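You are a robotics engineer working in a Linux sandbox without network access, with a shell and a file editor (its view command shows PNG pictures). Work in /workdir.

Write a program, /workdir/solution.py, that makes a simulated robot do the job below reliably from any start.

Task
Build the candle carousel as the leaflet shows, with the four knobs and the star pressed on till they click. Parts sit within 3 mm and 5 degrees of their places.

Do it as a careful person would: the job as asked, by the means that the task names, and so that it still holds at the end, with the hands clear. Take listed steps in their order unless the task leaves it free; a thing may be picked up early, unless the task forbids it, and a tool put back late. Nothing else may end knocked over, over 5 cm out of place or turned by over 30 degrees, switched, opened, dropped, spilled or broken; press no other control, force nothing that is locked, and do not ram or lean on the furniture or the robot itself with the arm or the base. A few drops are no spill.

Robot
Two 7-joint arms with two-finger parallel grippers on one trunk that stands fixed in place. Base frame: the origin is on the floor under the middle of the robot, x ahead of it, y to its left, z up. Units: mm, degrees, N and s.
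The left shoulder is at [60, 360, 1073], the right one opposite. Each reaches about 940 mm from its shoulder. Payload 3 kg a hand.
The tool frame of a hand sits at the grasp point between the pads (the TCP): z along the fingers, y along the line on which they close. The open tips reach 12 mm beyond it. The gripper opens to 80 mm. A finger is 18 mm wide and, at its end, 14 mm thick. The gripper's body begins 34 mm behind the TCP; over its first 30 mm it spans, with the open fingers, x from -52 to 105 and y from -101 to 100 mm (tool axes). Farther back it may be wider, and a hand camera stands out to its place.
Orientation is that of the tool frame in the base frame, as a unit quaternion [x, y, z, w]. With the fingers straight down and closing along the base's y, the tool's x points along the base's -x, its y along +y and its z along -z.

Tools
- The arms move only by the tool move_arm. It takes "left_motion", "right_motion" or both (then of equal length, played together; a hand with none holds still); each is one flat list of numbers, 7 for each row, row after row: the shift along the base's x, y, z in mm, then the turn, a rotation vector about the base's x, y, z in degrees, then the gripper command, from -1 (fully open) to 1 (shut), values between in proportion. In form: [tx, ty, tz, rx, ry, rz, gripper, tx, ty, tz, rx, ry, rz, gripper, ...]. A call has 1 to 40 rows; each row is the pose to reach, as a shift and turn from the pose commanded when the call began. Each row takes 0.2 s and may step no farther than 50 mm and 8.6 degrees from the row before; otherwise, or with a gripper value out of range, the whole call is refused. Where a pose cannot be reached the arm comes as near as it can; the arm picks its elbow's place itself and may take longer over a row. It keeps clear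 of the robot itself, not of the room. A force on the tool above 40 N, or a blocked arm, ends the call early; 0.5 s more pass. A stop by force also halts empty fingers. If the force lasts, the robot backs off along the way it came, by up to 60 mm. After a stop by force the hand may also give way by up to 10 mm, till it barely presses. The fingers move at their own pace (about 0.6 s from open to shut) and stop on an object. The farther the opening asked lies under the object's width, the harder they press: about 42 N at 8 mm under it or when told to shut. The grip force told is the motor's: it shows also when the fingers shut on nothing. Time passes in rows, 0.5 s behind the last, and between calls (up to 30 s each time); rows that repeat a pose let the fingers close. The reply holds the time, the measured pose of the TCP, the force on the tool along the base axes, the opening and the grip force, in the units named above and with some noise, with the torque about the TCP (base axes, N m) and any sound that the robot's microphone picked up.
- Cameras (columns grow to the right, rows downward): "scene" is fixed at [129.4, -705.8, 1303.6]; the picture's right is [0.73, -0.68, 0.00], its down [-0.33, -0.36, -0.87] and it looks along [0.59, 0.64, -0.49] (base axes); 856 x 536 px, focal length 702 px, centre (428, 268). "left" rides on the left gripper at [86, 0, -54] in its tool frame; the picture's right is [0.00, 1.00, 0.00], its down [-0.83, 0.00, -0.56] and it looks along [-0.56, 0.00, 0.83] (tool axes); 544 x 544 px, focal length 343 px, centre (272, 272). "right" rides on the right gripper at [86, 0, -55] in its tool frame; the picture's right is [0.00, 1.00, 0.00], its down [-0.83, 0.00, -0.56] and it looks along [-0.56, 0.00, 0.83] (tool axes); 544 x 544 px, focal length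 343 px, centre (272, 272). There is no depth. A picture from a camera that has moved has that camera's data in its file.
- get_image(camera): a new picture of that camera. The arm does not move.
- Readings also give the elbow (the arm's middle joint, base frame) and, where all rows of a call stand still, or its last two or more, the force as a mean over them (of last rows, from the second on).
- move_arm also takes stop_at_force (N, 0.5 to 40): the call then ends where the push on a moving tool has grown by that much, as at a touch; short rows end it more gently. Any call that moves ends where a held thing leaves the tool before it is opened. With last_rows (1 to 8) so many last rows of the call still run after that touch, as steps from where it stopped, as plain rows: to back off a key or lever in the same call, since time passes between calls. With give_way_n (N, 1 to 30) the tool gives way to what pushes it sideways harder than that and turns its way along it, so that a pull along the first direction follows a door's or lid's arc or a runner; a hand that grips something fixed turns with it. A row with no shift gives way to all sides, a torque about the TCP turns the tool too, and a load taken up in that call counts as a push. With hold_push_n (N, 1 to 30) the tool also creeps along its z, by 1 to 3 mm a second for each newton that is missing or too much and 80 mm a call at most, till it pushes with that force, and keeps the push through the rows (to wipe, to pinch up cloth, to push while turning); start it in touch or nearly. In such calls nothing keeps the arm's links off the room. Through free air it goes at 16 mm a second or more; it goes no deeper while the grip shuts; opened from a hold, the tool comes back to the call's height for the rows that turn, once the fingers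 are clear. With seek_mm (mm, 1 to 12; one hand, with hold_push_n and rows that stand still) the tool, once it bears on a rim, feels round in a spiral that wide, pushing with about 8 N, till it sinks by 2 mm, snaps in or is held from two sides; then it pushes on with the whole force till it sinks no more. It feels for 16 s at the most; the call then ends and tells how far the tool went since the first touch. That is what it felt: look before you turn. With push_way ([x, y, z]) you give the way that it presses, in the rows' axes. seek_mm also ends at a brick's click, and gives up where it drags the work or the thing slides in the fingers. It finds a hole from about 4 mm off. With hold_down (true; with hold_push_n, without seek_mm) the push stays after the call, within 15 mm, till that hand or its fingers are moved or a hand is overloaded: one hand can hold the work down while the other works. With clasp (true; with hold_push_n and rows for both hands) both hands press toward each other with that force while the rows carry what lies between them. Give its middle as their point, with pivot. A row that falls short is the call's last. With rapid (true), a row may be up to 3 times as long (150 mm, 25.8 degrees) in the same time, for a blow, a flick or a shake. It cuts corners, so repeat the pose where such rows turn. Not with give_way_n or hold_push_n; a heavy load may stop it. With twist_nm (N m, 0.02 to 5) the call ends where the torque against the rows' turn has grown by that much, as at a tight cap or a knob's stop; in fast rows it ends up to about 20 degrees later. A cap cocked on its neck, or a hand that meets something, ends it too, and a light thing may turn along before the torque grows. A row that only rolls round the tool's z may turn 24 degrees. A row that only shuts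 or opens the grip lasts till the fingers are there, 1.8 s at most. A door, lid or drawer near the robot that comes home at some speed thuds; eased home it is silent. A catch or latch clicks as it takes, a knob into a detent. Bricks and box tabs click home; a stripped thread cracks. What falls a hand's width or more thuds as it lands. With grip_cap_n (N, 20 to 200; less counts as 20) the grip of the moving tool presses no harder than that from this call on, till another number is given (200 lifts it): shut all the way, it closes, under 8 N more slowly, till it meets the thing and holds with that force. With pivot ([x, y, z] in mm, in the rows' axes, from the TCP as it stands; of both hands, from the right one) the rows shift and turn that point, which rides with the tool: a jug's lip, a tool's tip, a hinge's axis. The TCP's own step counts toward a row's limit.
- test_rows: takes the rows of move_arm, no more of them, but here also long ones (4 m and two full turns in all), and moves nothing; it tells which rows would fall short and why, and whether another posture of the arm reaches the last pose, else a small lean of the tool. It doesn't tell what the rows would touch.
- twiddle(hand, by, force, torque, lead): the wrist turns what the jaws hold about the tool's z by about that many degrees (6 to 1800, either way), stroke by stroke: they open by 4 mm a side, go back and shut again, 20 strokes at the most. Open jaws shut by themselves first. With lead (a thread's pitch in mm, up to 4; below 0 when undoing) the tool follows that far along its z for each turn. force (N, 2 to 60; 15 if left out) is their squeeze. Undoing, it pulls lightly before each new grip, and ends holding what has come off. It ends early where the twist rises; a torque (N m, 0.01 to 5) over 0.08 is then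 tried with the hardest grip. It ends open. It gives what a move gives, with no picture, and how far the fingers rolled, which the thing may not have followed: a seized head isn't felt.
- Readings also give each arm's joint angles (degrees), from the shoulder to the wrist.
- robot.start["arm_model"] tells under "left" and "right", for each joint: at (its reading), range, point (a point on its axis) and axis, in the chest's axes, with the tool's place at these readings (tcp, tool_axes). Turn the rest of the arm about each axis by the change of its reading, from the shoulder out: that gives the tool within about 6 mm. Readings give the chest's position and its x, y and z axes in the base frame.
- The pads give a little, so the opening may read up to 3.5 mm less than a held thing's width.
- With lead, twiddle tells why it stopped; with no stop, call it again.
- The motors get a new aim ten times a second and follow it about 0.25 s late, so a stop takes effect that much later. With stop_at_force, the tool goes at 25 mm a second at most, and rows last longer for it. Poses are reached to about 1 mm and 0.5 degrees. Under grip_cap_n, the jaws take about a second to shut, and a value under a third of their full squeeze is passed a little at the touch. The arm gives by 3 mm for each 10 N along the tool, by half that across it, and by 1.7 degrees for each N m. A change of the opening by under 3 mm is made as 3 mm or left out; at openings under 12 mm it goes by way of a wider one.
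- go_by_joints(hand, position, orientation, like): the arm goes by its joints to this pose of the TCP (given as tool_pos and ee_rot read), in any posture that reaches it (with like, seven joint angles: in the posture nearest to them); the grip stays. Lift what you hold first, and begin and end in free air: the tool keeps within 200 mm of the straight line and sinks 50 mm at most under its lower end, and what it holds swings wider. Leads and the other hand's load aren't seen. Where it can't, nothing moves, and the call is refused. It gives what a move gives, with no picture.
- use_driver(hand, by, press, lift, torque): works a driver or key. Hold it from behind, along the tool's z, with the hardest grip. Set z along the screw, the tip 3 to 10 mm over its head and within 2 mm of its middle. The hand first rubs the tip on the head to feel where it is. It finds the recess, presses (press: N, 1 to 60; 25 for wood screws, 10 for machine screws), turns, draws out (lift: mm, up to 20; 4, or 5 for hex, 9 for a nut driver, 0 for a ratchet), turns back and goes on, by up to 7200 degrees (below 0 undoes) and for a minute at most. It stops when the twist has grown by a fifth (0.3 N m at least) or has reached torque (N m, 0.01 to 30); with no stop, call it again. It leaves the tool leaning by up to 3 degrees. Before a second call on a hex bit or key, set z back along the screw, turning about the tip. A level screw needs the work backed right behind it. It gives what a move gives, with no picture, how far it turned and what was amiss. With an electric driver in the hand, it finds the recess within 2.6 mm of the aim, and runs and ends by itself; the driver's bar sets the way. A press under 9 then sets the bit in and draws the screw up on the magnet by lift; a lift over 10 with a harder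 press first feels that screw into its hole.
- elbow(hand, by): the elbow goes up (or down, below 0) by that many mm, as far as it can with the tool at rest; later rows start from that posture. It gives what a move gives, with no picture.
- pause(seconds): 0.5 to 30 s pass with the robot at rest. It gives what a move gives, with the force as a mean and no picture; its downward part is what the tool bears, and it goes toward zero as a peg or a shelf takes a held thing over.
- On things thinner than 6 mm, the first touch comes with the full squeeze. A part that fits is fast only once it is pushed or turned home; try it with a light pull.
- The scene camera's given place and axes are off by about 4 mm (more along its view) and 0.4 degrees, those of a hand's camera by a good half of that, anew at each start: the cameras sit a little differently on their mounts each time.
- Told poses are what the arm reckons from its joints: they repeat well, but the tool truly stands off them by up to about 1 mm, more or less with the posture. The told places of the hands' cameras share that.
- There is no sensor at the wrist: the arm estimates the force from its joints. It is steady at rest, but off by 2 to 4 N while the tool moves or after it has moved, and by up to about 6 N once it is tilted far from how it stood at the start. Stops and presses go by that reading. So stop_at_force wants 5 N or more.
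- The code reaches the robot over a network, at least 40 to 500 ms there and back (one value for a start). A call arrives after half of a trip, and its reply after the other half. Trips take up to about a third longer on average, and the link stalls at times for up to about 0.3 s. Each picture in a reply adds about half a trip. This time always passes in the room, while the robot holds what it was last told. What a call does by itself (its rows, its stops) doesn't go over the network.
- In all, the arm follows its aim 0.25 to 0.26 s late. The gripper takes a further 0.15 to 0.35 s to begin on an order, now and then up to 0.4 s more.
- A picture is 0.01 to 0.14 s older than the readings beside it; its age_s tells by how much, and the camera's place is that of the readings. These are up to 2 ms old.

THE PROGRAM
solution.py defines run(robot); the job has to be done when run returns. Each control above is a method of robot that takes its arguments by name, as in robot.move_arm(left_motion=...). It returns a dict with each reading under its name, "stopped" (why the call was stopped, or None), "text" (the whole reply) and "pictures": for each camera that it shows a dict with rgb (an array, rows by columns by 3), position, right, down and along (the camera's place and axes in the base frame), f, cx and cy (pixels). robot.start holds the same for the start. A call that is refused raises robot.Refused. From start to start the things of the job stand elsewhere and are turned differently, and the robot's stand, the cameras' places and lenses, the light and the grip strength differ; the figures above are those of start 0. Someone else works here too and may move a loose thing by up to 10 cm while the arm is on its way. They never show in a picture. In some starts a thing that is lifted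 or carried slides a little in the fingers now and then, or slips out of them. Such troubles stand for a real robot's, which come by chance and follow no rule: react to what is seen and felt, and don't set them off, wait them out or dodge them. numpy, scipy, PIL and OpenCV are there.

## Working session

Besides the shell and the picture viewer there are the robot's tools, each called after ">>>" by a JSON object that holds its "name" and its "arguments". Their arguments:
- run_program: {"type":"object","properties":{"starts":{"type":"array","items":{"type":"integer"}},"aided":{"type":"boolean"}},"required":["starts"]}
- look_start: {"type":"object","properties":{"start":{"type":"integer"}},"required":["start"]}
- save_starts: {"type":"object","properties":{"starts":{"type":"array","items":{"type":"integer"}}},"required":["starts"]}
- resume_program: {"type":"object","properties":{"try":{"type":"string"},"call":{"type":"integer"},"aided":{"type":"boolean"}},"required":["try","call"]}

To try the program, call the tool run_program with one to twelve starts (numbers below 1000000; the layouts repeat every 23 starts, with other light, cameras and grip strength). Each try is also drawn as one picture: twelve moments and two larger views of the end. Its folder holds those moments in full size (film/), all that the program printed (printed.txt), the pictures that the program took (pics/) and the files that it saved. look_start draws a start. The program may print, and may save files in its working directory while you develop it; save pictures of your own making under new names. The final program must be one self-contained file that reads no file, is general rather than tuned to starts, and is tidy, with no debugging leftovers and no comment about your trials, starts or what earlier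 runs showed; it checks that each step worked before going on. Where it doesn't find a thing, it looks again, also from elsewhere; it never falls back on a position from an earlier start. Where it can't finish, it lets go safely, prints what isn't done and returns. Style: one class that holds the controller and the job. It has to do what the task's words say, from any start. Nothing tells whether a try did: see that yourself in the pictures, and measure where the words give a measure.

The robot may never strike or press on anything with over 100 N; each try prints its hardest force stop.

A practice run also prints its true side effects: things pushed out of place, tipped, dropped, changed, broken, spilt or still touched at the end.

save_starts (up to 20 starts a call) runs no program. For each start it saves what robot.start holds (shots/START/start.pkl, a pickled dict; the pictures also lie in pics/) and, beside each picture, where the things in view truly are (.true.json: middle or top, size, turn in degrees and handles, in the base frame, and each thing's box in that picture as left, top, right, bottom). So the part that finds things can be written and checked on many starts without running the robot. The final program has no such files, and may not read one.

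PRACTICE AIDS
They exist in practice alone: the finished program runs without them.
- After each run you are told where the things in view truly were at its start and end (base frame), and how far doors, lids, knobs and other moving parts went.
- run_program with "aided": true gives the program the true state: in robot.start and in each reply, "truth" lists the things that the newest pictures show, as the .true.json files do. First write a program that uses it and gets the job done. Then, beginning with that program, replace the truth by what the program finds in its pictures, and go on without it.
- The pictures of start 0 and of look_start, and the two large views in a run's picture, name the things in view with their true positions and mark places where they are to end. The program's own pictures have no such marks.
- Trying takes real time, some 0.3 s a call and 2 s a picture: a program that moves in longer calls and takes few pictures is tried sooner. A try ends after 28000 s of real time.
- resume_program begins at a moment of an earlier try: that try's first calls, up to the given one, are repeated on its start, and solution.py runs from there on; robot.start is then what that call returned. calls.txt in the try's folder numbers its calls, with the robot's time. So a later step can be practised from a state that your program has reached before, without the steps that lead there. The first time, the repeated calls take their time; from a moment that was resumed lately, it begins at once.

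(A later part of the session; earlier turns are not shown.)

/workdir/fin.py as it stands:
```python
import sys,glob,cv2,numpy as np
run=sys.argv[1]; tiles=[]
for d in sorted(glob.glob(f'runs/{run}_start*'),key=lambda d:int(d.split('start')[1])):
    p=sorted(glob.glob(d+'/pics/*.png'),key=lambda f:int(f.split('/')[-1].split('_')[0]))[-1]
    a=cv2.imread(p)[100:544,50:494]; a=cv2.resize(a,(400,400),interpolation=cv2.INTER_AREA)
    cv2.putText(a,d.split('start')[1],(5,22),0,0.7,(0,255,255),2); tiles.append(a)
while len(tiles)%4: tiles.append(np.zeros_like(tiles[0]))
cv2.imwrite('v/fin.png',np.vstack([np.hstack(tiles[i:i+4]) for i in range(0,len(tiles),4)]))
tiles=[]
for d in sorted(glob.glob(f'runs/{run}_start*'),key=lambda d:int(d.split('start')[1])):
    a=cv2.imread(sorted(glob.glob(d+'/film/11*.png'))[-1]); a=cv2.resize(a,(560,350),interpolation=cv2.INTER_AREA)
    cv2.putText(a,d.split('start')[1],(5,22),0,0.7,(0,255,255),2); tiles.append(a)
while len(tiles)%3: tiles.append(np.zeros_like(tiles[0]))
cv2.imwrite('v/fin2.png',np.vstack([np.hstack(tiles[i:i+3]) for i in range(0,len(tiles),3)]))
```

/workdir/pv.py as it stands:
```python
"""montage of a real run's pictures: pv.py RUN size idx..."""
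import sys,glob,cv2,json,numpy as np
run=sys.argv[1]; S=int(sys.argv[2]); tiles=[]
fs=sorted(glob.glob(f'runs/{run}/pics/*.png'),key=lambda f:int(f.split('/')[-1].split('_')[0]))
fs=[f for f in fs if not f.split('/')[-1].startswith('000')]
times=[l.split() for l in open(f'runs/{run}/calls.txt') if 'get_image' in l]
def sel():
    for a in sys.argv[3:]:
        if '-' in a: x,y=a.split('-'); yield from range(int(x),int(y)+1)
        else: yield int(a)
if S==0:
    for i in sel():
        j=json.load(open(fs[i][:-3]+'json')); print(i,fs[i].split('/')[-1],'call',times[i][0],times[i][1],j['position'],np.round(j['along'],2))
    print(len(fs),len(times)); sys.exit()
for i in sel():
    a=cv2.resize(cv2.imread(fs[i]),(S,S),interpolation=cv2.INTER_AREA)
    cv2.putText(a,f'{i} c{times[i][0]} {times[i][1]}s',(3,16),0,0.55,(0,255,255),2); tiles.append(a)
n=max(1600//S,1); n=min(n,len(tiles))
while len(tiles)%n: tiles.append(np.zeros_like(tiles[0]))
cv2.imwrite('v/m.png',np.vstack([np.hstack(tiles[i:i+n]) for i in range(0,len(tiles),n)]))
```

View /workdir/v/m.png

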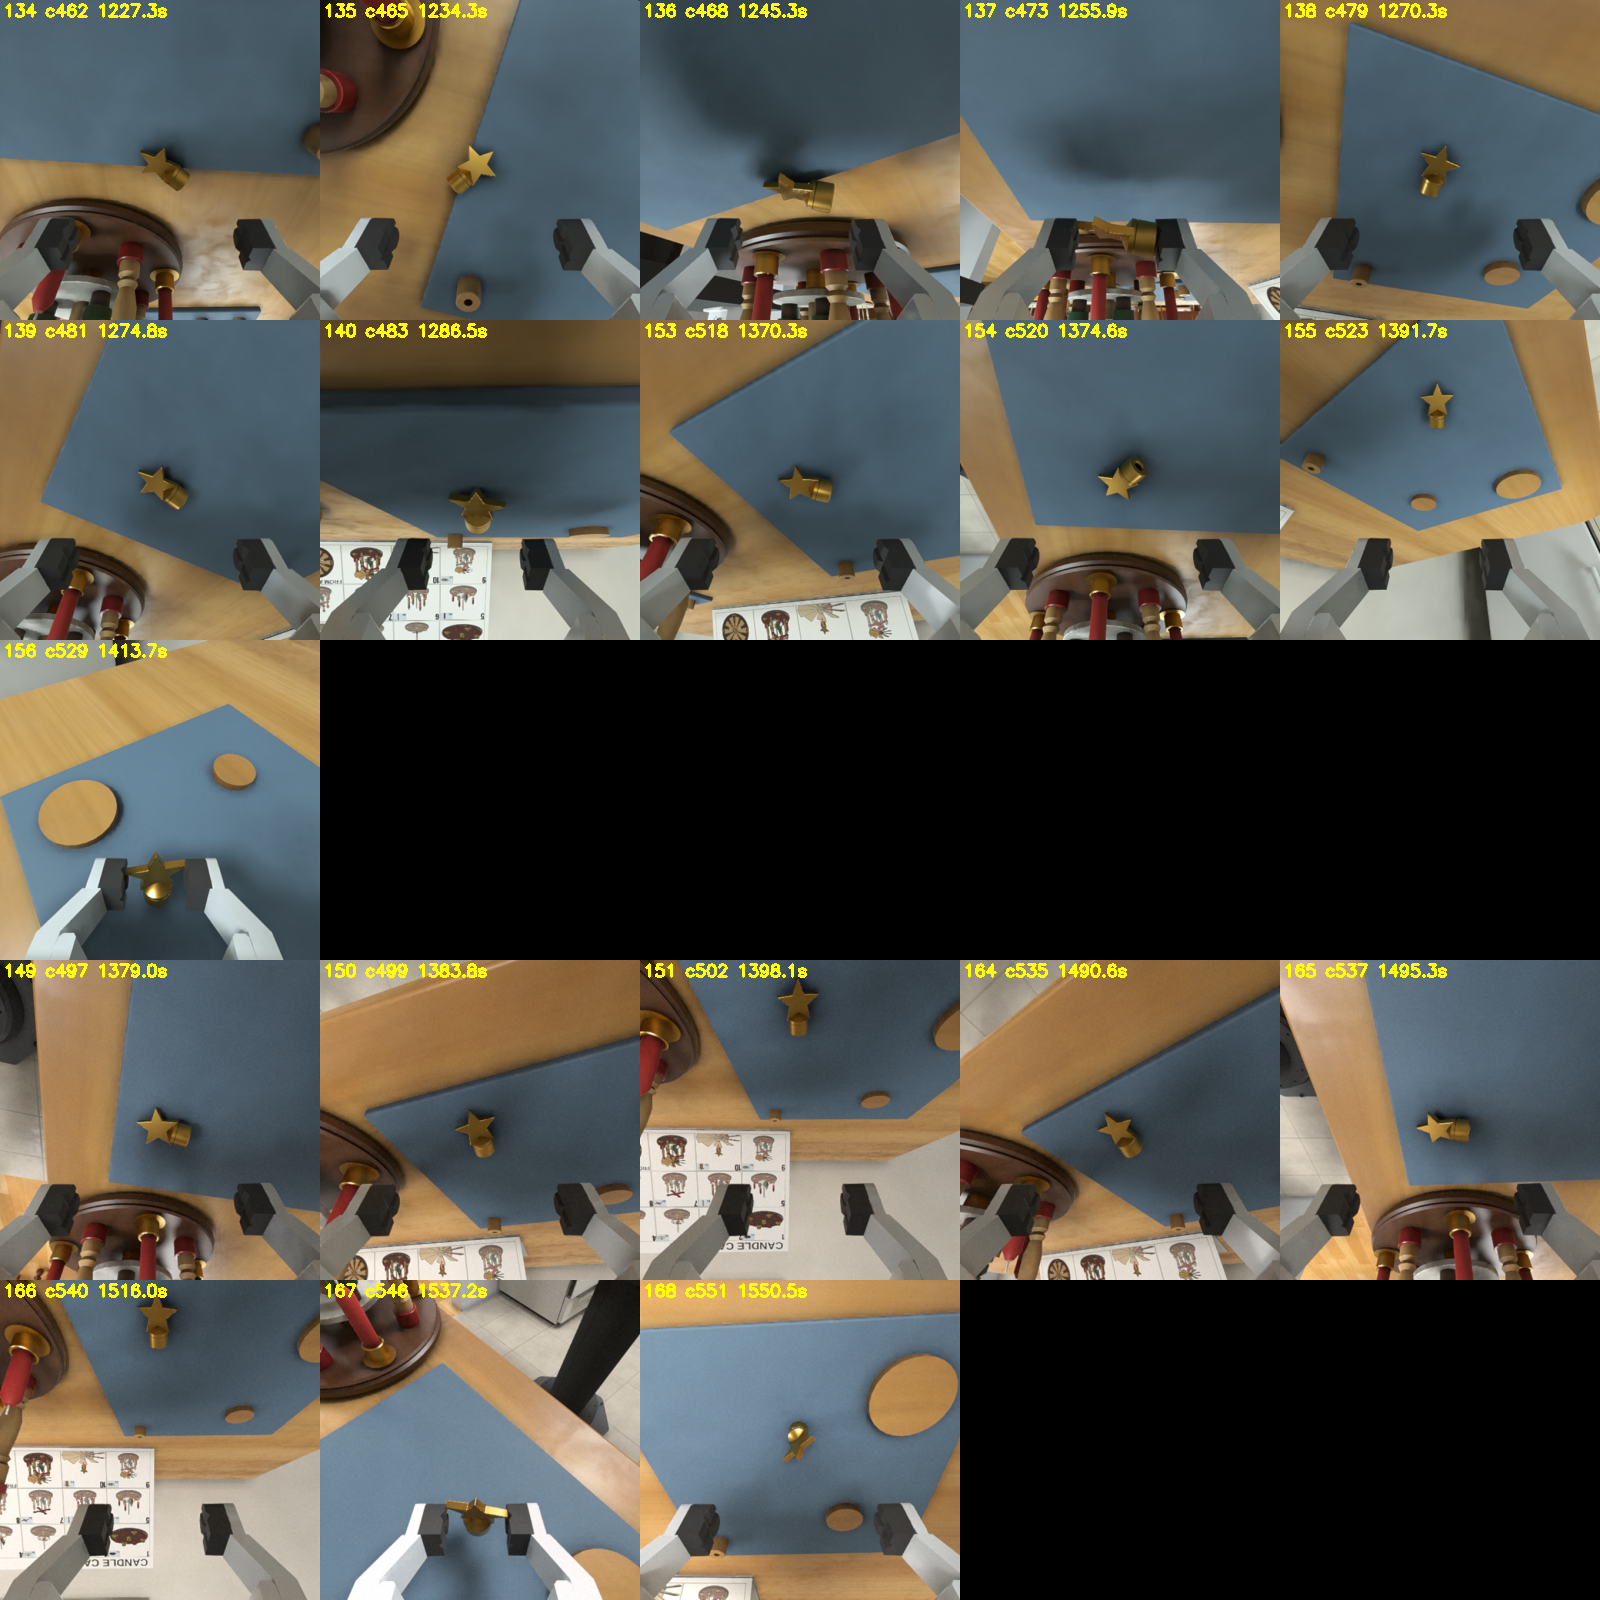

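>>> {"name": "run_program", "arguments": {"starts": [168,169,170,171,172,173,174]}}

```text
start 168: the program ran to its end; ended at 1251 s after 477 calls; force stops 0; side effects: none; picture: runs/064_start168/film.png
truly, at the start (base frame, mm): carousel base middle [741.0, 52.0, 758.0], turned -94.0 degrees; steel spindle middle [861.0, 217.0, 833.0], turned -97.0 degrees; white turntable middle [651.0, 448.0, 764.0], turned 100.0 degrees; fir tree middle [705.0, 205.0, 775.0], turned 176.0 degrees; fir tree middle [778.0, 246.0, 775.0], turned 78.0 degrees; fir tree middle [802.0, 194.0, 775.0], turned -117.0 degrees; turned pillar middle [885.0, -110.0, 814.0], turned -90.0 degrees; turned pillar middle [885.0, -165.0, 814.0], turned -90.0 degrees; turned pillar middle [825.0, -110.0, 814.0], turned -90.0 degrees; turned pillar middle [825.0, -165.0, 814.0], turned -90.0 degrees; red cross brace middle [921.0, -327.0, 756.0], turned 75.0 degrees; little red candle middle [730.0, -120.0, 778.0], turned -90.0 degrees; little red candle middle [730.0, -186.0, 778.0], turned -90.0 degrees; little red candle middle [730.0, -252.0, 778.0], turned -90.0 degrees; little red candle middle [730.0, -318.0, 778.0], turned -90.0 degrees; fan wheel middle [851.0, 449.0, 759.0], turned -6.0 degrees
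truly, at the end (base frame, mm): carousel base middle [686.0, 51.0, 758.0], turned -93.0 degrees; steel spindle middle [685.0, 52.0, 843.0], turned -119.0 degrees; white turntable middle [686.0, 51.0, 795.0], turned -15.0 degrees; fir tree middle [677.0, 19.0, 815.0], turned -79.0 degrees; fir tree middle [718.0, 59.0, 815.0], turned 2.0 degrees; fir tree middle [663.0, 74.0, 815.0], turned -120.0 degrees; turned pillar middle [634.0, 5.0, 824.0], turned -78.0 degrees; turned pillar middle [639.0, 104.0, 824.0], turned -92.0 degrees; turned pillar middle [738.0, 98.0, 824.0], turned -123.0 degrees; turned pillar middle [733.0, -1.0, 824.0], turned -48.0 degrees; red cross brace middle [686.0, 51.0, 877.0], turned 132.0 degrees; little red candle middle [767.0, 47.0, 791.0], turned 162.0 degrees; little red candle middle [681.0, -29.0, 791.0], turned -45.0 degrees; little red candle middle [605.0, 56.0, 791.0], turned -48.0 degrees; little red candle middle [690.0, 132.0, 791.0], turned -78.0 degrees; fan wheel middle [685.0, 52.0, 905.0], turned -86.0 degrees
The carousel is built.

start 169: the program ran to its end; ended at 1378 s after 521 calls; force stops 0; side effects: none; picture: runs/064_start169/film.png
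truly, at the start (base frame, mm): carousel base middle [691.0, 62.0, 758.0], turned -92.0 degrees; steel spindle middle [810.0, 261.0, 833.0], turned -88.0 degrees; white turntable middle [581.0, 426.0, 768.0], turned 135.0 degrees; fir tree middle [688.0, 185.0, 755.0], turned -11.0 degrees; fir tree middle [584.0, 318.0, 775.0], turned 131.0 degrees; fir tree middle [645.0, 222.0, 775.0], turned 2.0 degrees; turned pillar middle [872.0, -115.0, 814.0], turned -96.0 degrees; turned pillar middle [867.0, -169.0, 814.0], turned -96.0 degrees; turned pillar middle [812.0, -109.0, 814.0], turned -96.0 degrees; turned pillar middle [807.0, -164.0, 814.0], turned -96.0 degrees; red cross brace middle [811.0, -281.0, 764.0], turned -51.0 degrees; little red candle middle [717.0, -110.0, 778.0], turned -96.0 degrees; little red candle middle [710.0, -175.0, 778.0], turned -96.0 degrees; little red candle middle [704.0, -241.0, 778.0], turned -96.0 degrees; little red candle middle [698.0, -307.0, 778.0], turned -96.0 degrees; fan wheel middle [838.0, 447.0, 759.0], turned 110.0 degrees
truly, at the end (base frame, mm): carousel base middle [639.0, 61.0, 758.0], turned -92.0 degrees; steel spindle middle [639.0, 61.0, 843.0], turned -164.0 degrees; white turntable middle [640.0, 61.0, 795.0], turned -119.0 degrees; fir tree middle [611.0, 76.0, 815.0], turned -32.0 degrees; fir tree middle [667.0, 78.0, 815.0], turned -18.0 degrees; fir tree middle [640.0, 28.0, 815.0], turned 108.0 degrees; turned pillar middle [588.0, 13.0, 824.0], turned -79.0 degrees; turned pillar middle [592.0, 112.0, 824.0], turned -96.0 degrees; turned pillar middle [691.0, 108.0, 824.0], turned -37.0 degrees; turned pillar middle [687.0, 10.0, 824.0], turned -35.0 degrees; red cross brace middle [640.0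, 61.0, 877.0], turned -47.0 degrees; little red candle middle [721.0, 58.0, 791.0], turned -142.0 degrees; little red candle middle [642.0, 142.0, 791.0], turned -68.0 degrees; little red candle middle [559.0, 64.0, 791.0], turned -67.0 degrees; little red candle middle [637.0, -20.0, 791.0], turned -56.0 degrees; fan wheel middle [639.0, 61.0, 905.0], turned 48.0 degrees
Hitch: the star slipped out of the hand
The carousel is built.

start 170: the program ran to its end; ended at 1355 s after 546 calls; force stops 0; side effects: none; picture: runs/064_start170/film.png
truly, at the start (base frame, mm): carousel base middle [735.0, -40.0, 758.0], turned -90.0 degrees; steel spindle middle [830.0, 122.0, 833.0], turned -88.0 degrees; white turntable middle [592.0, 325.0, 765.0], turned -161.0 degrees; fir tree middle [663.0, 225.0, 775.0], turned 98.0 degrees; fir tree middle [711.0, 128.0, 775.0], turned 175.0 degrees; fir tree middle [710.0, 323.0, 775.0], turned 85.0 degrees; turned pillar middle [841.0, -199.0, 814.0], turned -89.0 degrees; turned pillar middle [842.0, -254.0, 814.0], turned -89.0 degrees; turned pillar middle [781.0, -200.0, 814.0], turned -89.0 degrees; turned pillar middle [782.0, -255.0, 814.0], turned -89.0 degrees; red cross brace middle [890.0, -408.0, 756.0], turned 61.0 degrees; little red candle middle [686.0, -211.0, 778.0], turned -89.0 degrees; little red candle middle [687.0, -277.0, 778.0], turned -89.0 degrees; little red candle middle [688.0, -343.0, 778.0], turned -89.0 degrees; little red candle middle [689.0, -409.0, 778.0], turned -89.0 degrees; fan wheel middle [853.0, 310.0, 759.0], turned 35.0 degrees
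truly, at the end (base frame, mm): carousel base middle [641.0, -38.0, 758.0], turned -91.0 degrees; steel spindle middle [641.0, -37.0, 843.0], turned -152.0 degrees; white turntable middle [642.0, -38.0, 795.0], turned -123.0 degrees; fir tree middle [640.0, -71.0, 815.0], turned 128.0 degrees; fir tree middle [671.0, -23.0, 815.0], turned 59.0 degrees; fir tree middle [614.0, -20.0, 815.0], turned 50.0 degrees; turned pillar middle [592.0, 13.0, 824.0], turned -76.0 degrees; turned pillar middle [591.0, -86.0, 824.0], turned -75.0 degrees; turned pillar middle [690.0, -88.0, 824.0], turned -105.0 degrees; turned pillar middle [691.0, 11.0, 824.0], turned 9.0 degrees; red cross brace middle [641.0, -38.0, 877.0], turned 134.0 degrees; little red candle middle [560.0, -37.0, 791.0], turned -74.0 degrees; little red candle middle [722.0, -39.0, 791.0], turned -60.0 degrees; little red candle middle [642.0, 43.0, 791.0], turned -34.0 degrees; little red candle middle [640.0, -119.0, 791.0], turned -31.0 degrees; fan wheel middle [641.0, -38.0, 905.0], turned -11.0 degrees
Hitch: the fan slipped out of the hand
The carousel is built.

start 171: the program ran to its end; ended at 1253 s after 520 calls; force stops 0; side effects: none; picture: runs/064_start171/film.png
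truly, at the start (base frame, mm): carousel base middle [712.0, 111.0, 758.0], turned -93.0 degrees; steel spindle middle [826.0, 299.0, 833.0], turned -87.0 degrees; white turntable middle [630.0, 480.0, 769.0], turned -87.0 degrees; fir tree middle [598.0, 375.0, 775.0], turned 163.0 degrees; fir tree middle [708.0, 228.0, 757.0], turned -152.0 degrees; fir tree middle [627.0, 307.0, 775.0], turned 148.0 degrees; turned pillar middle [856.0, -61.0, 814.0], turned -90.0 degrees; turned pillar middle [856.0, -116.0, 814.0], turned -90.0 degrees; turned pillar middle [796.0, -61.0, 814.0], turned -90.0 degrees; turned pillar middle [796.0, -116.0, 814.0], turned -90.0 degrees; red cross brace middle [868.0, -267.0, 759.0], turned 34.0 degrees; little red candle middle [701.0, -71.0, 778.0], turned -90.0 degrees; little red candle middle [701.0, -137.0, 778.0], turned -90.0 degrees; little red candle middle [701.0, -203.0, 778.0], turned -90.0 degrees; little red candle middle [701.0, -269.0, 778.0], turned -90.0 degrees; fan wheel middle [845.0, 489.0, 759.0], turned 118.0 degrees
truly, at the end (base frame, mm): carousel base middle [640.0, 111.0, 758.0], turned -94.0 degrees; steel spindle middle [640.0, 111.0, 843.0], turned -150.0 degrees; white turntable middle [640.0, 112.0, 795.0], turned -91.0 degrees; fir tree middle [607.0, 112.0, 815.0], turned 161.0 degrees; fir tree middle [656.0, 140.0, 815.0], turned -148.0 degrees; fir tree middle [655.0, 83.0, 815.0], turned -50.0 degrees; turned pillar middle [588.0, 65.0, 824.0], turned -61.0 degrees; turned pillar middle [594.0, 164.0, 824.0], turned -110.0 degrees; turned pillar middle [686.0, 58.0, 824.0], turned -52.0 degrees; turned pillar middle [693.0, 157.0, 824.0], turned -126.0 degrees; red cross brace middle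 [640.0, 112.0, 877.0], turned 41.0 degrees; little red candle middle [646.0, 192.0, 791.0], turned -107.0 degrees; little red candle middle [635.0, 30.0, 791.0], turned -64.0 degrees; little red candle middle [560.0, 117.0, 791.0], turned -63.0 degrees; fan wheel middle [640.0, 111.0, 905.0], turned 42.0 degrees; pillar knob middle [588.0, 65.0, 889.0], turned 162.0 degrees
The carousel is built.

start 172: the program ran to its end; ended at 1473 s after 550 calls; force stops 0; side effects: none; picture: runs/064_start172/film.png
truly, at the start (base frame, mm): carousel base middle [748.0, -5.0, 758.0], turned -87.0 degrees; steel spindle middle [826.0, 192.0, 833.0], turned -89.0 degrees; white turntable middle [606.0, 377.0, 769.0], turned -25.0 degrees; fir tree middle [600.0, 267.0, 775.0], turned 150.0 degrees; fir tree middle [653.0, 275.0, 775.0], turned 166.0 degrees; fir tree middle [767.0, 118.0, 755.0], turned 1.0 degrees; turned pillar middle [869.0, -174.0, 814.0], turned -92.0 degrees; turned pillar middle [867.0, -229.0, 814.0], turned -92.0 degrees; turned pillar middle [809.0, -172.0, 814.0], turned -92.0 degrees; turned pillar middle [807.0, -227.0, 814.0], turned -92.0 degrees; red cross brace middle [870.0, -372.0, 759.0], turned 88.0 degrees; little red candle middle [714.0, -179.0, 778.0], turned -92.0 degrees; little red candle middle [712.0, -245.0, 778.0], turned -92.0 degrees; little red candle middle [709.0, -311.0, 778.0], turned -92.0 degrees; little red candle middle [707.0, -377.0, 778.0], turned -92.0 degrees; fan wheel middle [798.0, 439.0, 759.0], turned 144.0 degrees
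truly, at the end (base frame, mm): carousel base middle [642.0, -5.0, 758.0], turned -86.0 degrees; steel spindle middle [642.0, -5.0, 843.0], turned -97.0 degrees; white turntable middle [642.0, -5.0, 795.0], turned -41.0 degrees; fir tree middle [675.0, -12.0, 815.0], turned -115.0 degrees; fir tree middle [621.0, -30.0, 815.0], turned -111.0 degrees; fir tree middle [632.0, 26.0, 815.0], turned 50.0 degrees; turned pillar middle [597.0, -58.0, 824.0], turned -58.0 degrees; turned pillar middle [589.0, 40.0, 824.0], turned -86.0 degrees; turned pillar middle [696.0, -51.0, 824.0], turned -28.0 degrees; turned pillar middle [688.0, 48.0, 824.0], turned -30.0 degrees; red cross brace middle [642.0, -5.0, 877.0], turned 139.0 degrees; little red candle middle [723.0, 1.0, 791.0], turned -71.0 degrees; little red candle middle [561.0, -11.0, 791.0], turned -71.0 degrees; little red candle middle [648.0, -86.0, 791.0], turned -43.0 degrees; little red candle middle [636.0, 75.0, 791.0], turned -43.0 degrees; fan wheel middle [642.0, -5.0, 905.0], turned 74.0 degrees
The carousel is built.

start 173: the program ran to its end; ended at 1308 s after 514 calls; force stops 0; side effects: none; picture: runs/064_start173/film.png
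truly, at the start (base frame, mm): carousel base middle [737.0, 20.0, 758.0], turned -103.0 degrees; steel spindle middle [817.0, 203.0, 833.0], turned -95.0 degrees; white turntable middle [593.0, 384.0, 763.0], turned 16.0 degrees; fir tree middle [770.0, 202.0, 775.0], turned 146.0 degrees; fir tree middle [609.0, 265.0, 775.0], turned 61.0 degrees; fir tree middle [702.0, 159.0, 753.0], turned -112.0 degrees; turned pillar middle [835.0, -157.0, 814.0], turned -88.0 degrees; turned pillar middle [837.0, -212.0, 814.0], turned -88.0 degrees; turned pillar middle [775.0, -159.0, 814.0], turned -88.0 degrees; turned pillar middle [777.0, -214.0, 814.0], turned -88.0 degrees; red cross brace middle [835.0, -361.0, 761.0], turned -39.0 degrees; little red candle middle [681.0, -173.0, 778.0], turned -88.0 degrees; little red candle middle [683.0, -239.0, 778.0], turned -88.0 degrees; little red candle middle [686.0, -305.0, 778.0], turned -88.0 degrees; little red candle middle [688.0, -371.0, 778.0], turned -88.0 degrees; fan wheel middle [858.0, 391.0, 759.0], turned -144.0 degrees
truly, at the end (base frame, mm): carousel base middle [641.0, 19.0, 758.0], turned -104.0 degrees; steel spindle middle [641.0, 19.0, 843.0], turned -116.0 degrees; white turntable middle [641.0, 19.0, 795.0], turned 76.0 degrees; fir tree middle [619.0, -5.0, 815.0], turned -132.0 degrees; fir tree middle [673.0, 11.0, 815.0], turned 121.0 degrees; fir tree middle [632.0, 51.0, 815.0], turned -82.0 degrees; turned pillar middle [581.0, -18.0, 824.0], turned -71.0 degrees; turned pillar middle [678.0, -41.0, 824.0], turned -41.0 degrees; turned pillar middle [605.0, 79.0, 824.0], turned -24.0 degrees; turned pillar middle [701.0, 55.0, 824.0], turned -26.0 degrees; red cross brace middle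 [641.0, 19.0, 877.0], turned 31.0 degrees; little red candle middle [720.0, 0.0, 791.0], turned -71.0 degrees; little red candle middle [622.0, -60.0, 791.0], turned -70.0 degrees; little red candle middle [562.0, 38.0, 791.0], turned -56.0 degrees; little red candle middle [660.0, 98.0, 791.0], turned -55.0 degrees; fan wheel middle [641.0, 19.0, 905.0], turned 140.0 degrees
The carousel is built.

start 174: the program ran to its end; ended at 1198 s after 477 calls; force stops 0; side effects: none; picture: runs/064_start174/film.png
truly, at the start (base frame, mm): carousel base middle [760.0, 6.0, 758.0], turned -90.0 degrees; steel spindle middle [804.0, 187.0, 833.0], turned -101.0 degrees; white turntable middle [642.0, 442.0, 768.0], turned 109.0 degrees; fir tree middle [643.0, 257.0, 775.0], turned 79.0 degrees; fir tree middle [591.0, 288.0, 775.0], turned 180.0 degrees; fir tree middle [744.0, 228.0, 775.0], turned 54.0 degrees; turned pillar middle [845.0, -145.0, 814.0], turned -90.0 degrees; turned pillar middle [844.0, -200.0, 814.0], turned -90.0 degrees; turned pillar middle [785.0, -145.0, 814.0], turned -90.0 degrees; turned pillar middle [784.0, -200.0, 814.0], turned -90.0 degrees; red cross brace middle [872.0, -316.0, 758.0], turned -87.0 degrees; little red candle middle [690.0, -155.0, 778.0], turned -90.0 degrees; little red candle middle [689.0, -221.0, 778.0], turned -90.0 degrees; little red candle middle [689.0, -287.0, 778.0], turned -90.0 degrees; little red candle middle [689.0, -353.0, 778.0], turned -90.0 degrees; fan wheel middle [859.0, 345.0, 759.0], turned 155.0 degrees
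truly, at the end (base frame, mm): carousel base middle [640.0, 6.0, 758.0], turned -91.0 degrees; steel spindle middle [641.0, 6.0, 843.0], turned -118.0 degrees; white turntable middle [641.0, 5.0, 795.0], turned -4.0 degrees; fir tree middle [671.0, 20.0, 815.0], turned -15.0 degrees; fir tree middle [614.0, 24.0, 815.0], turned 50.0 degrees; turned pillar middle [590.0, -43.0, 824.0], turned -75.0 degrees; turned pillar middle [591.0, 55.0, 824.0], turned -91.0 degrees; turned pillar middle [689.0, -45.0, 824.0], turned -16.0 degrees; turned pillar middle [690.0, 55.0, 824.0], turned -15.0 degrees; red cross brace middle [640.0, 6.0, 877.0], turned -45.0 degrees; little red candle middle [559.0, 7.0, 791.0], turned -74.0 degrees; little red candle middle [642.0, 87.0, 791.0], turned -44.0 degrees; little red candle middle [722.0, 5.0, 791.0], turned -61.0 degrees; fan wheel middle [640.0, 6.0, 905.0], turned 72.0 degrees; pillar knob middle [591.0, 55.0, 888.0], turned 120.0 degrees; pillar knob middle [690.0, 55.0, 888.0], turned -178.0 degrees
The carousel is built.
```

```bash
cd /workdir; python fin.py 064; python - <<'EOF'
import cv2,glob,numpy as np
t=[]
for d in sorted(glob.glob('/workdir/runs/064_start*')):
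    a=cv2.imread(sorted(glob.glob(d+'/film/11*.png'))[-1]); print(a.shape)
    t.append(a)
EOF
```

```text
(400, 640, 3)
(400, 640, 3)
(400, 640, 3)
(400, 640, 3)
(400, 640, 3)
(400, 640, 3)
(400, 640, 3)
```

View /workdir/v/fin.png

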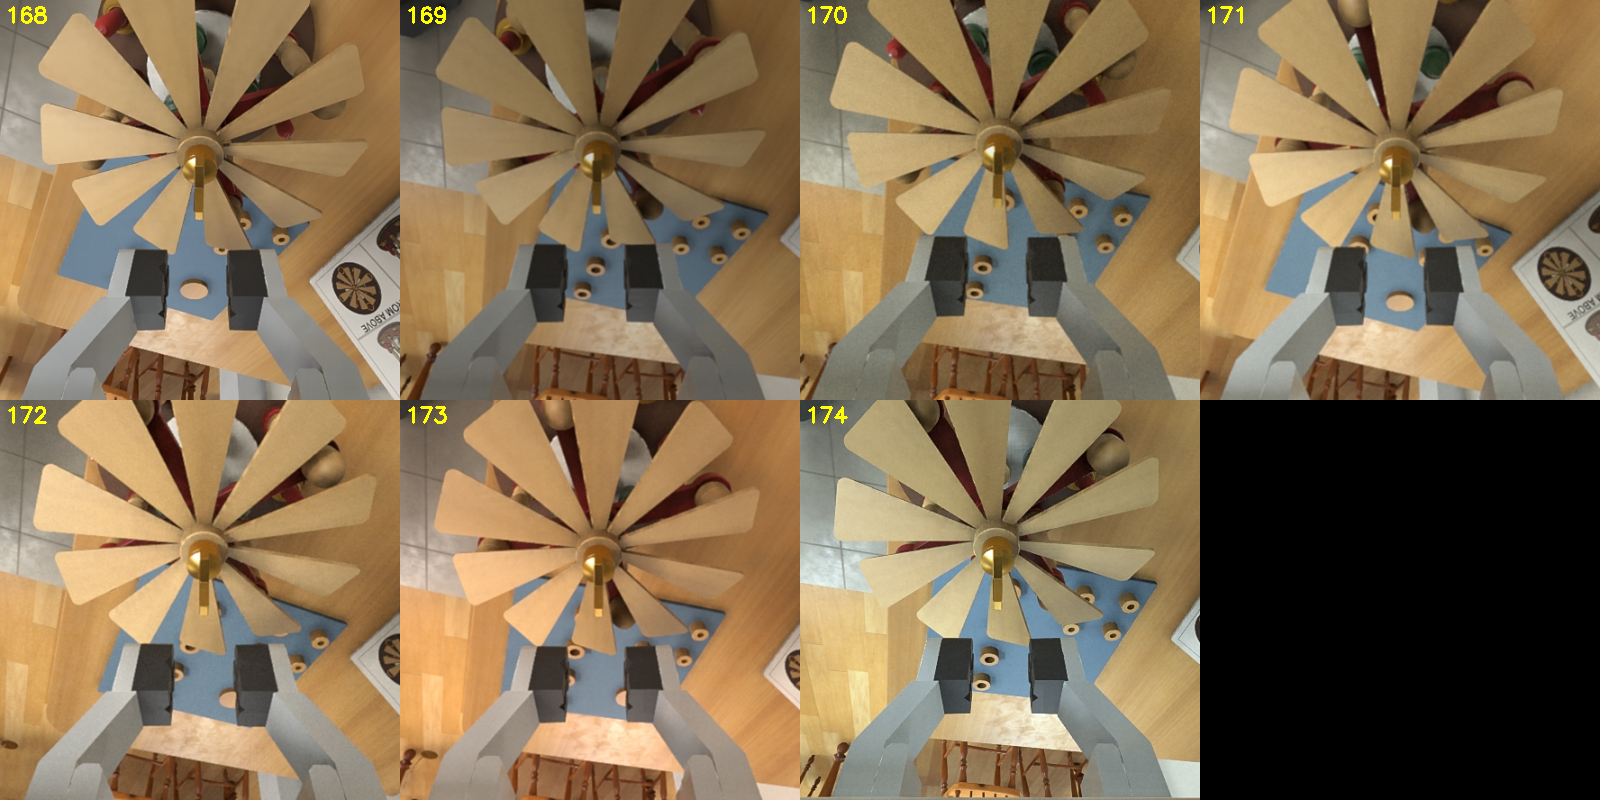

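View /workdir/v/fin2.png

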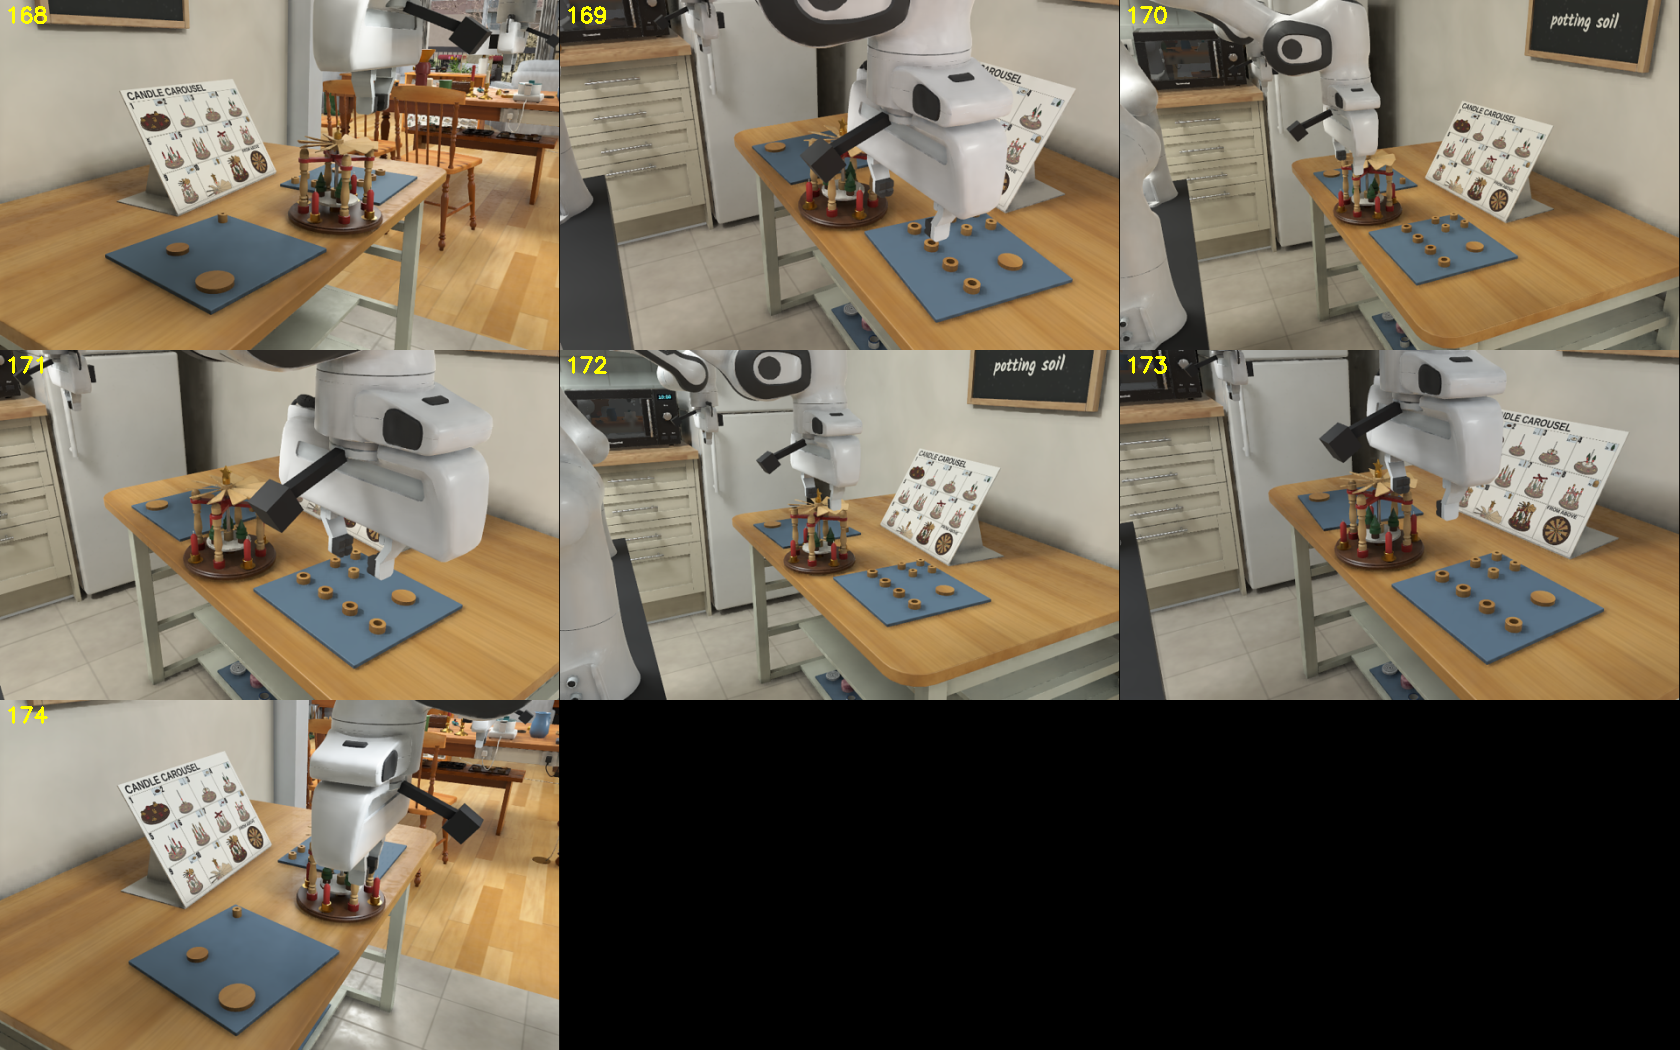

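```bash
cd /workdir; for s in 171 174; do python pv.py 064_start$s 0 100-135 2>/dev/null | awk '{print $1,$5,$6,$7,$8}' | paste -sd'|'; done; grep -n '"star"' -A8 src/c_parts.py | tail -24
```

```text
100 780.8 [512.1, -2.3, 871.7]|101 784.3 [512.2, -2.4, 916.7]|102 789.9 [760.0, -268.5, 857.4]|103 793.5 [778.7, -359.0, 833.6]|104 797.7 [762.6, -343.2, 831.9]|105 810.3 [539.0, 21.0, 1003.6]|106 829.2 [540.2, 22.0, 958.5]|107 837.0 [560.2, -172.6, 879.6]|108 841.1 [623.5, -253.7, 879.6]|109 854.2 [564.4, -124.0, 825.8]|110 866.3 [654.5, 242.4, 969.8]|111 879.7 [652.9, 242.3, 974.4]|112 890.8 [522.2, -173.8, 879.3]|113 894.6 [586.6, -256.4, 878.7]|114 899.8 [524.1, -189.3, 835.3]|115 911.3 [681.6, -28.9, 983.4]|116 929.3 [681.7, -29.2, 987.3]|117 933.7 [605.3, 34.9, 1006.5]|118 937.5 [688.0, -28.8, 1006.4]|119 966.7 [536.8, -111.6, 858.4]|120 970.5 [635.2, -118.3, 879.4]|121 974.4 [643.7, -112.7, 878.8]|122 987.5 [589.6, 79.0, 983.3]|123 1001.1 [590.3, 76.2, 988.0]|124 1005.7 [590.7, -105.3, 879.0]|125 1009.5 [687.5, -146.3, 878.6]|126 1017.8 [601.8, -26.1, 934.3]|127 1032.7 [532.1, 13.9, 999.0]|128 1049.5 [533.4, 16.8, 1001.7]|129 1060.8 [587.6, 150.4, 1006.7]|130 1064.8 [505.5, 87.5, 1006.5]|131 1081.0 [751.2, 434.8, 860.1]|132 1084.8 [751.6, 543.5, 859.2]|133 1089.2 [754.1, 473.4, 837.7]|134 1101.8 [601.4, 196.0, 1023.9]|135 1124.8 [598.6, 196.5, 1005.3]|149    
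100 835.0 [589.3, -433.9, 877.7]|101 839.4 [548.6, -338.1, 878.7]|102 844.2 [545.6, -358.6, 835.3]|103 857.3 [618.7, 13.3, 983.5]|104 871.4 [617.2, 13.0, 988.9]|105 880.2 [522.8, -471.3, 869.2]|106 884.4 [509.8, -369.2, 869.4]|107 890.3 [522.4, -471.8, 826.6]|108 903.2 [691.0, -130.7, 983.8]|109 916.7 [689.0, -130.5, 990.5]|110 923.2 [512.9, -201.6, 878.8]|111 927.6 [575.6, -283.5, 878.7]|112 933.1 [514.2, -224.8, 833.6]|113 945.5 [591.1, -27.9, 983.9]|114 959.3 [592.1, -31.0, 988.5]|115 964.9 [570.6, -242.8, 878.9]|116 969.2 [633.6, -324.8, 879.1]|117 975.0 [570.6, -243.3, 841.4]|118 987.4 [517.7, -85.5, 983.6]|119 1001.5 [515.5, -84.8, 988.9]|120 1012.5 [753.3, 318.3, 859.2]|121 1016.6 [781.0, 423.6, 860.0]|122 1021.8 [762.7, 328.4, 825.9]|123 1035.0 [617.0, 101.9, 1011.5]|124 1052.1 [615.1, 102.4, 995.1]|125 1058.6 [612.7, 264.3, 872.7]|126 1062.7 [652.2, 359.4, 873.2]|127 1073.2 [620.6, 363.5, 835.9]|128 1084.3 [709.1, 410.5, 844.3]|129 1098.7 [571.8, 295.4, 874.4]|130 1102.9 [612.5, 390.2, 874.3]|131 1119.6 [597.3, 225.1, 781.4]|132 1135.3 [611.8, 320.7, 899.0]|133 1150.9 [536.6, 307.9, 893.6]|134 1155.2 [576.2, 404.8, 893.8]|135 1160.5 [536.9, 353.7, 852.8]|138    
153:    "star": part(star_shape(), "fan", ring_of(1, 0, 176.5), 11, grip((0, 0, 26), 3.8, 7, 2, asides=(0, -5, 5)),
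154-                 [crosswise(29, 29.5, 2.5, 1, price=2), crosswise(0.5, 15.6, (9, 5.5), 1, tilts=(-20, -10, 0, 10, 20)),
155-                  crosswise(3, 15.6, 6, 1, tilts=(-45, -32, 32)), lengthwise(39.5, 3.5, 1)],
156-                 (0, 103.3, -75.5), period=180, topples=18, clicks=True),
157-}
158-
159-DOWN = pose(turn=(0, 180, 0))
160-CAMERA = pose((85.7, 0, -54), (0, -34.24, 0)) @ pose(turn=(0, 0, 90))
161-
```

```bash
cd /workdir; python pv.py 064_start171 530 128-130; cp v/m.png v/a.png; python pv.py 064_start174 530 104 114 119; python - <<'EOF'
import cv2,numpy as np
a=cv2.imread('/workdir/v/a.png'); b=cv2.imread('/workdir/v/m.png'); cv2.imwrite('/workdir/v/m.png',np.vstack([a,b]))
EOF
```

```text
(no output)
```

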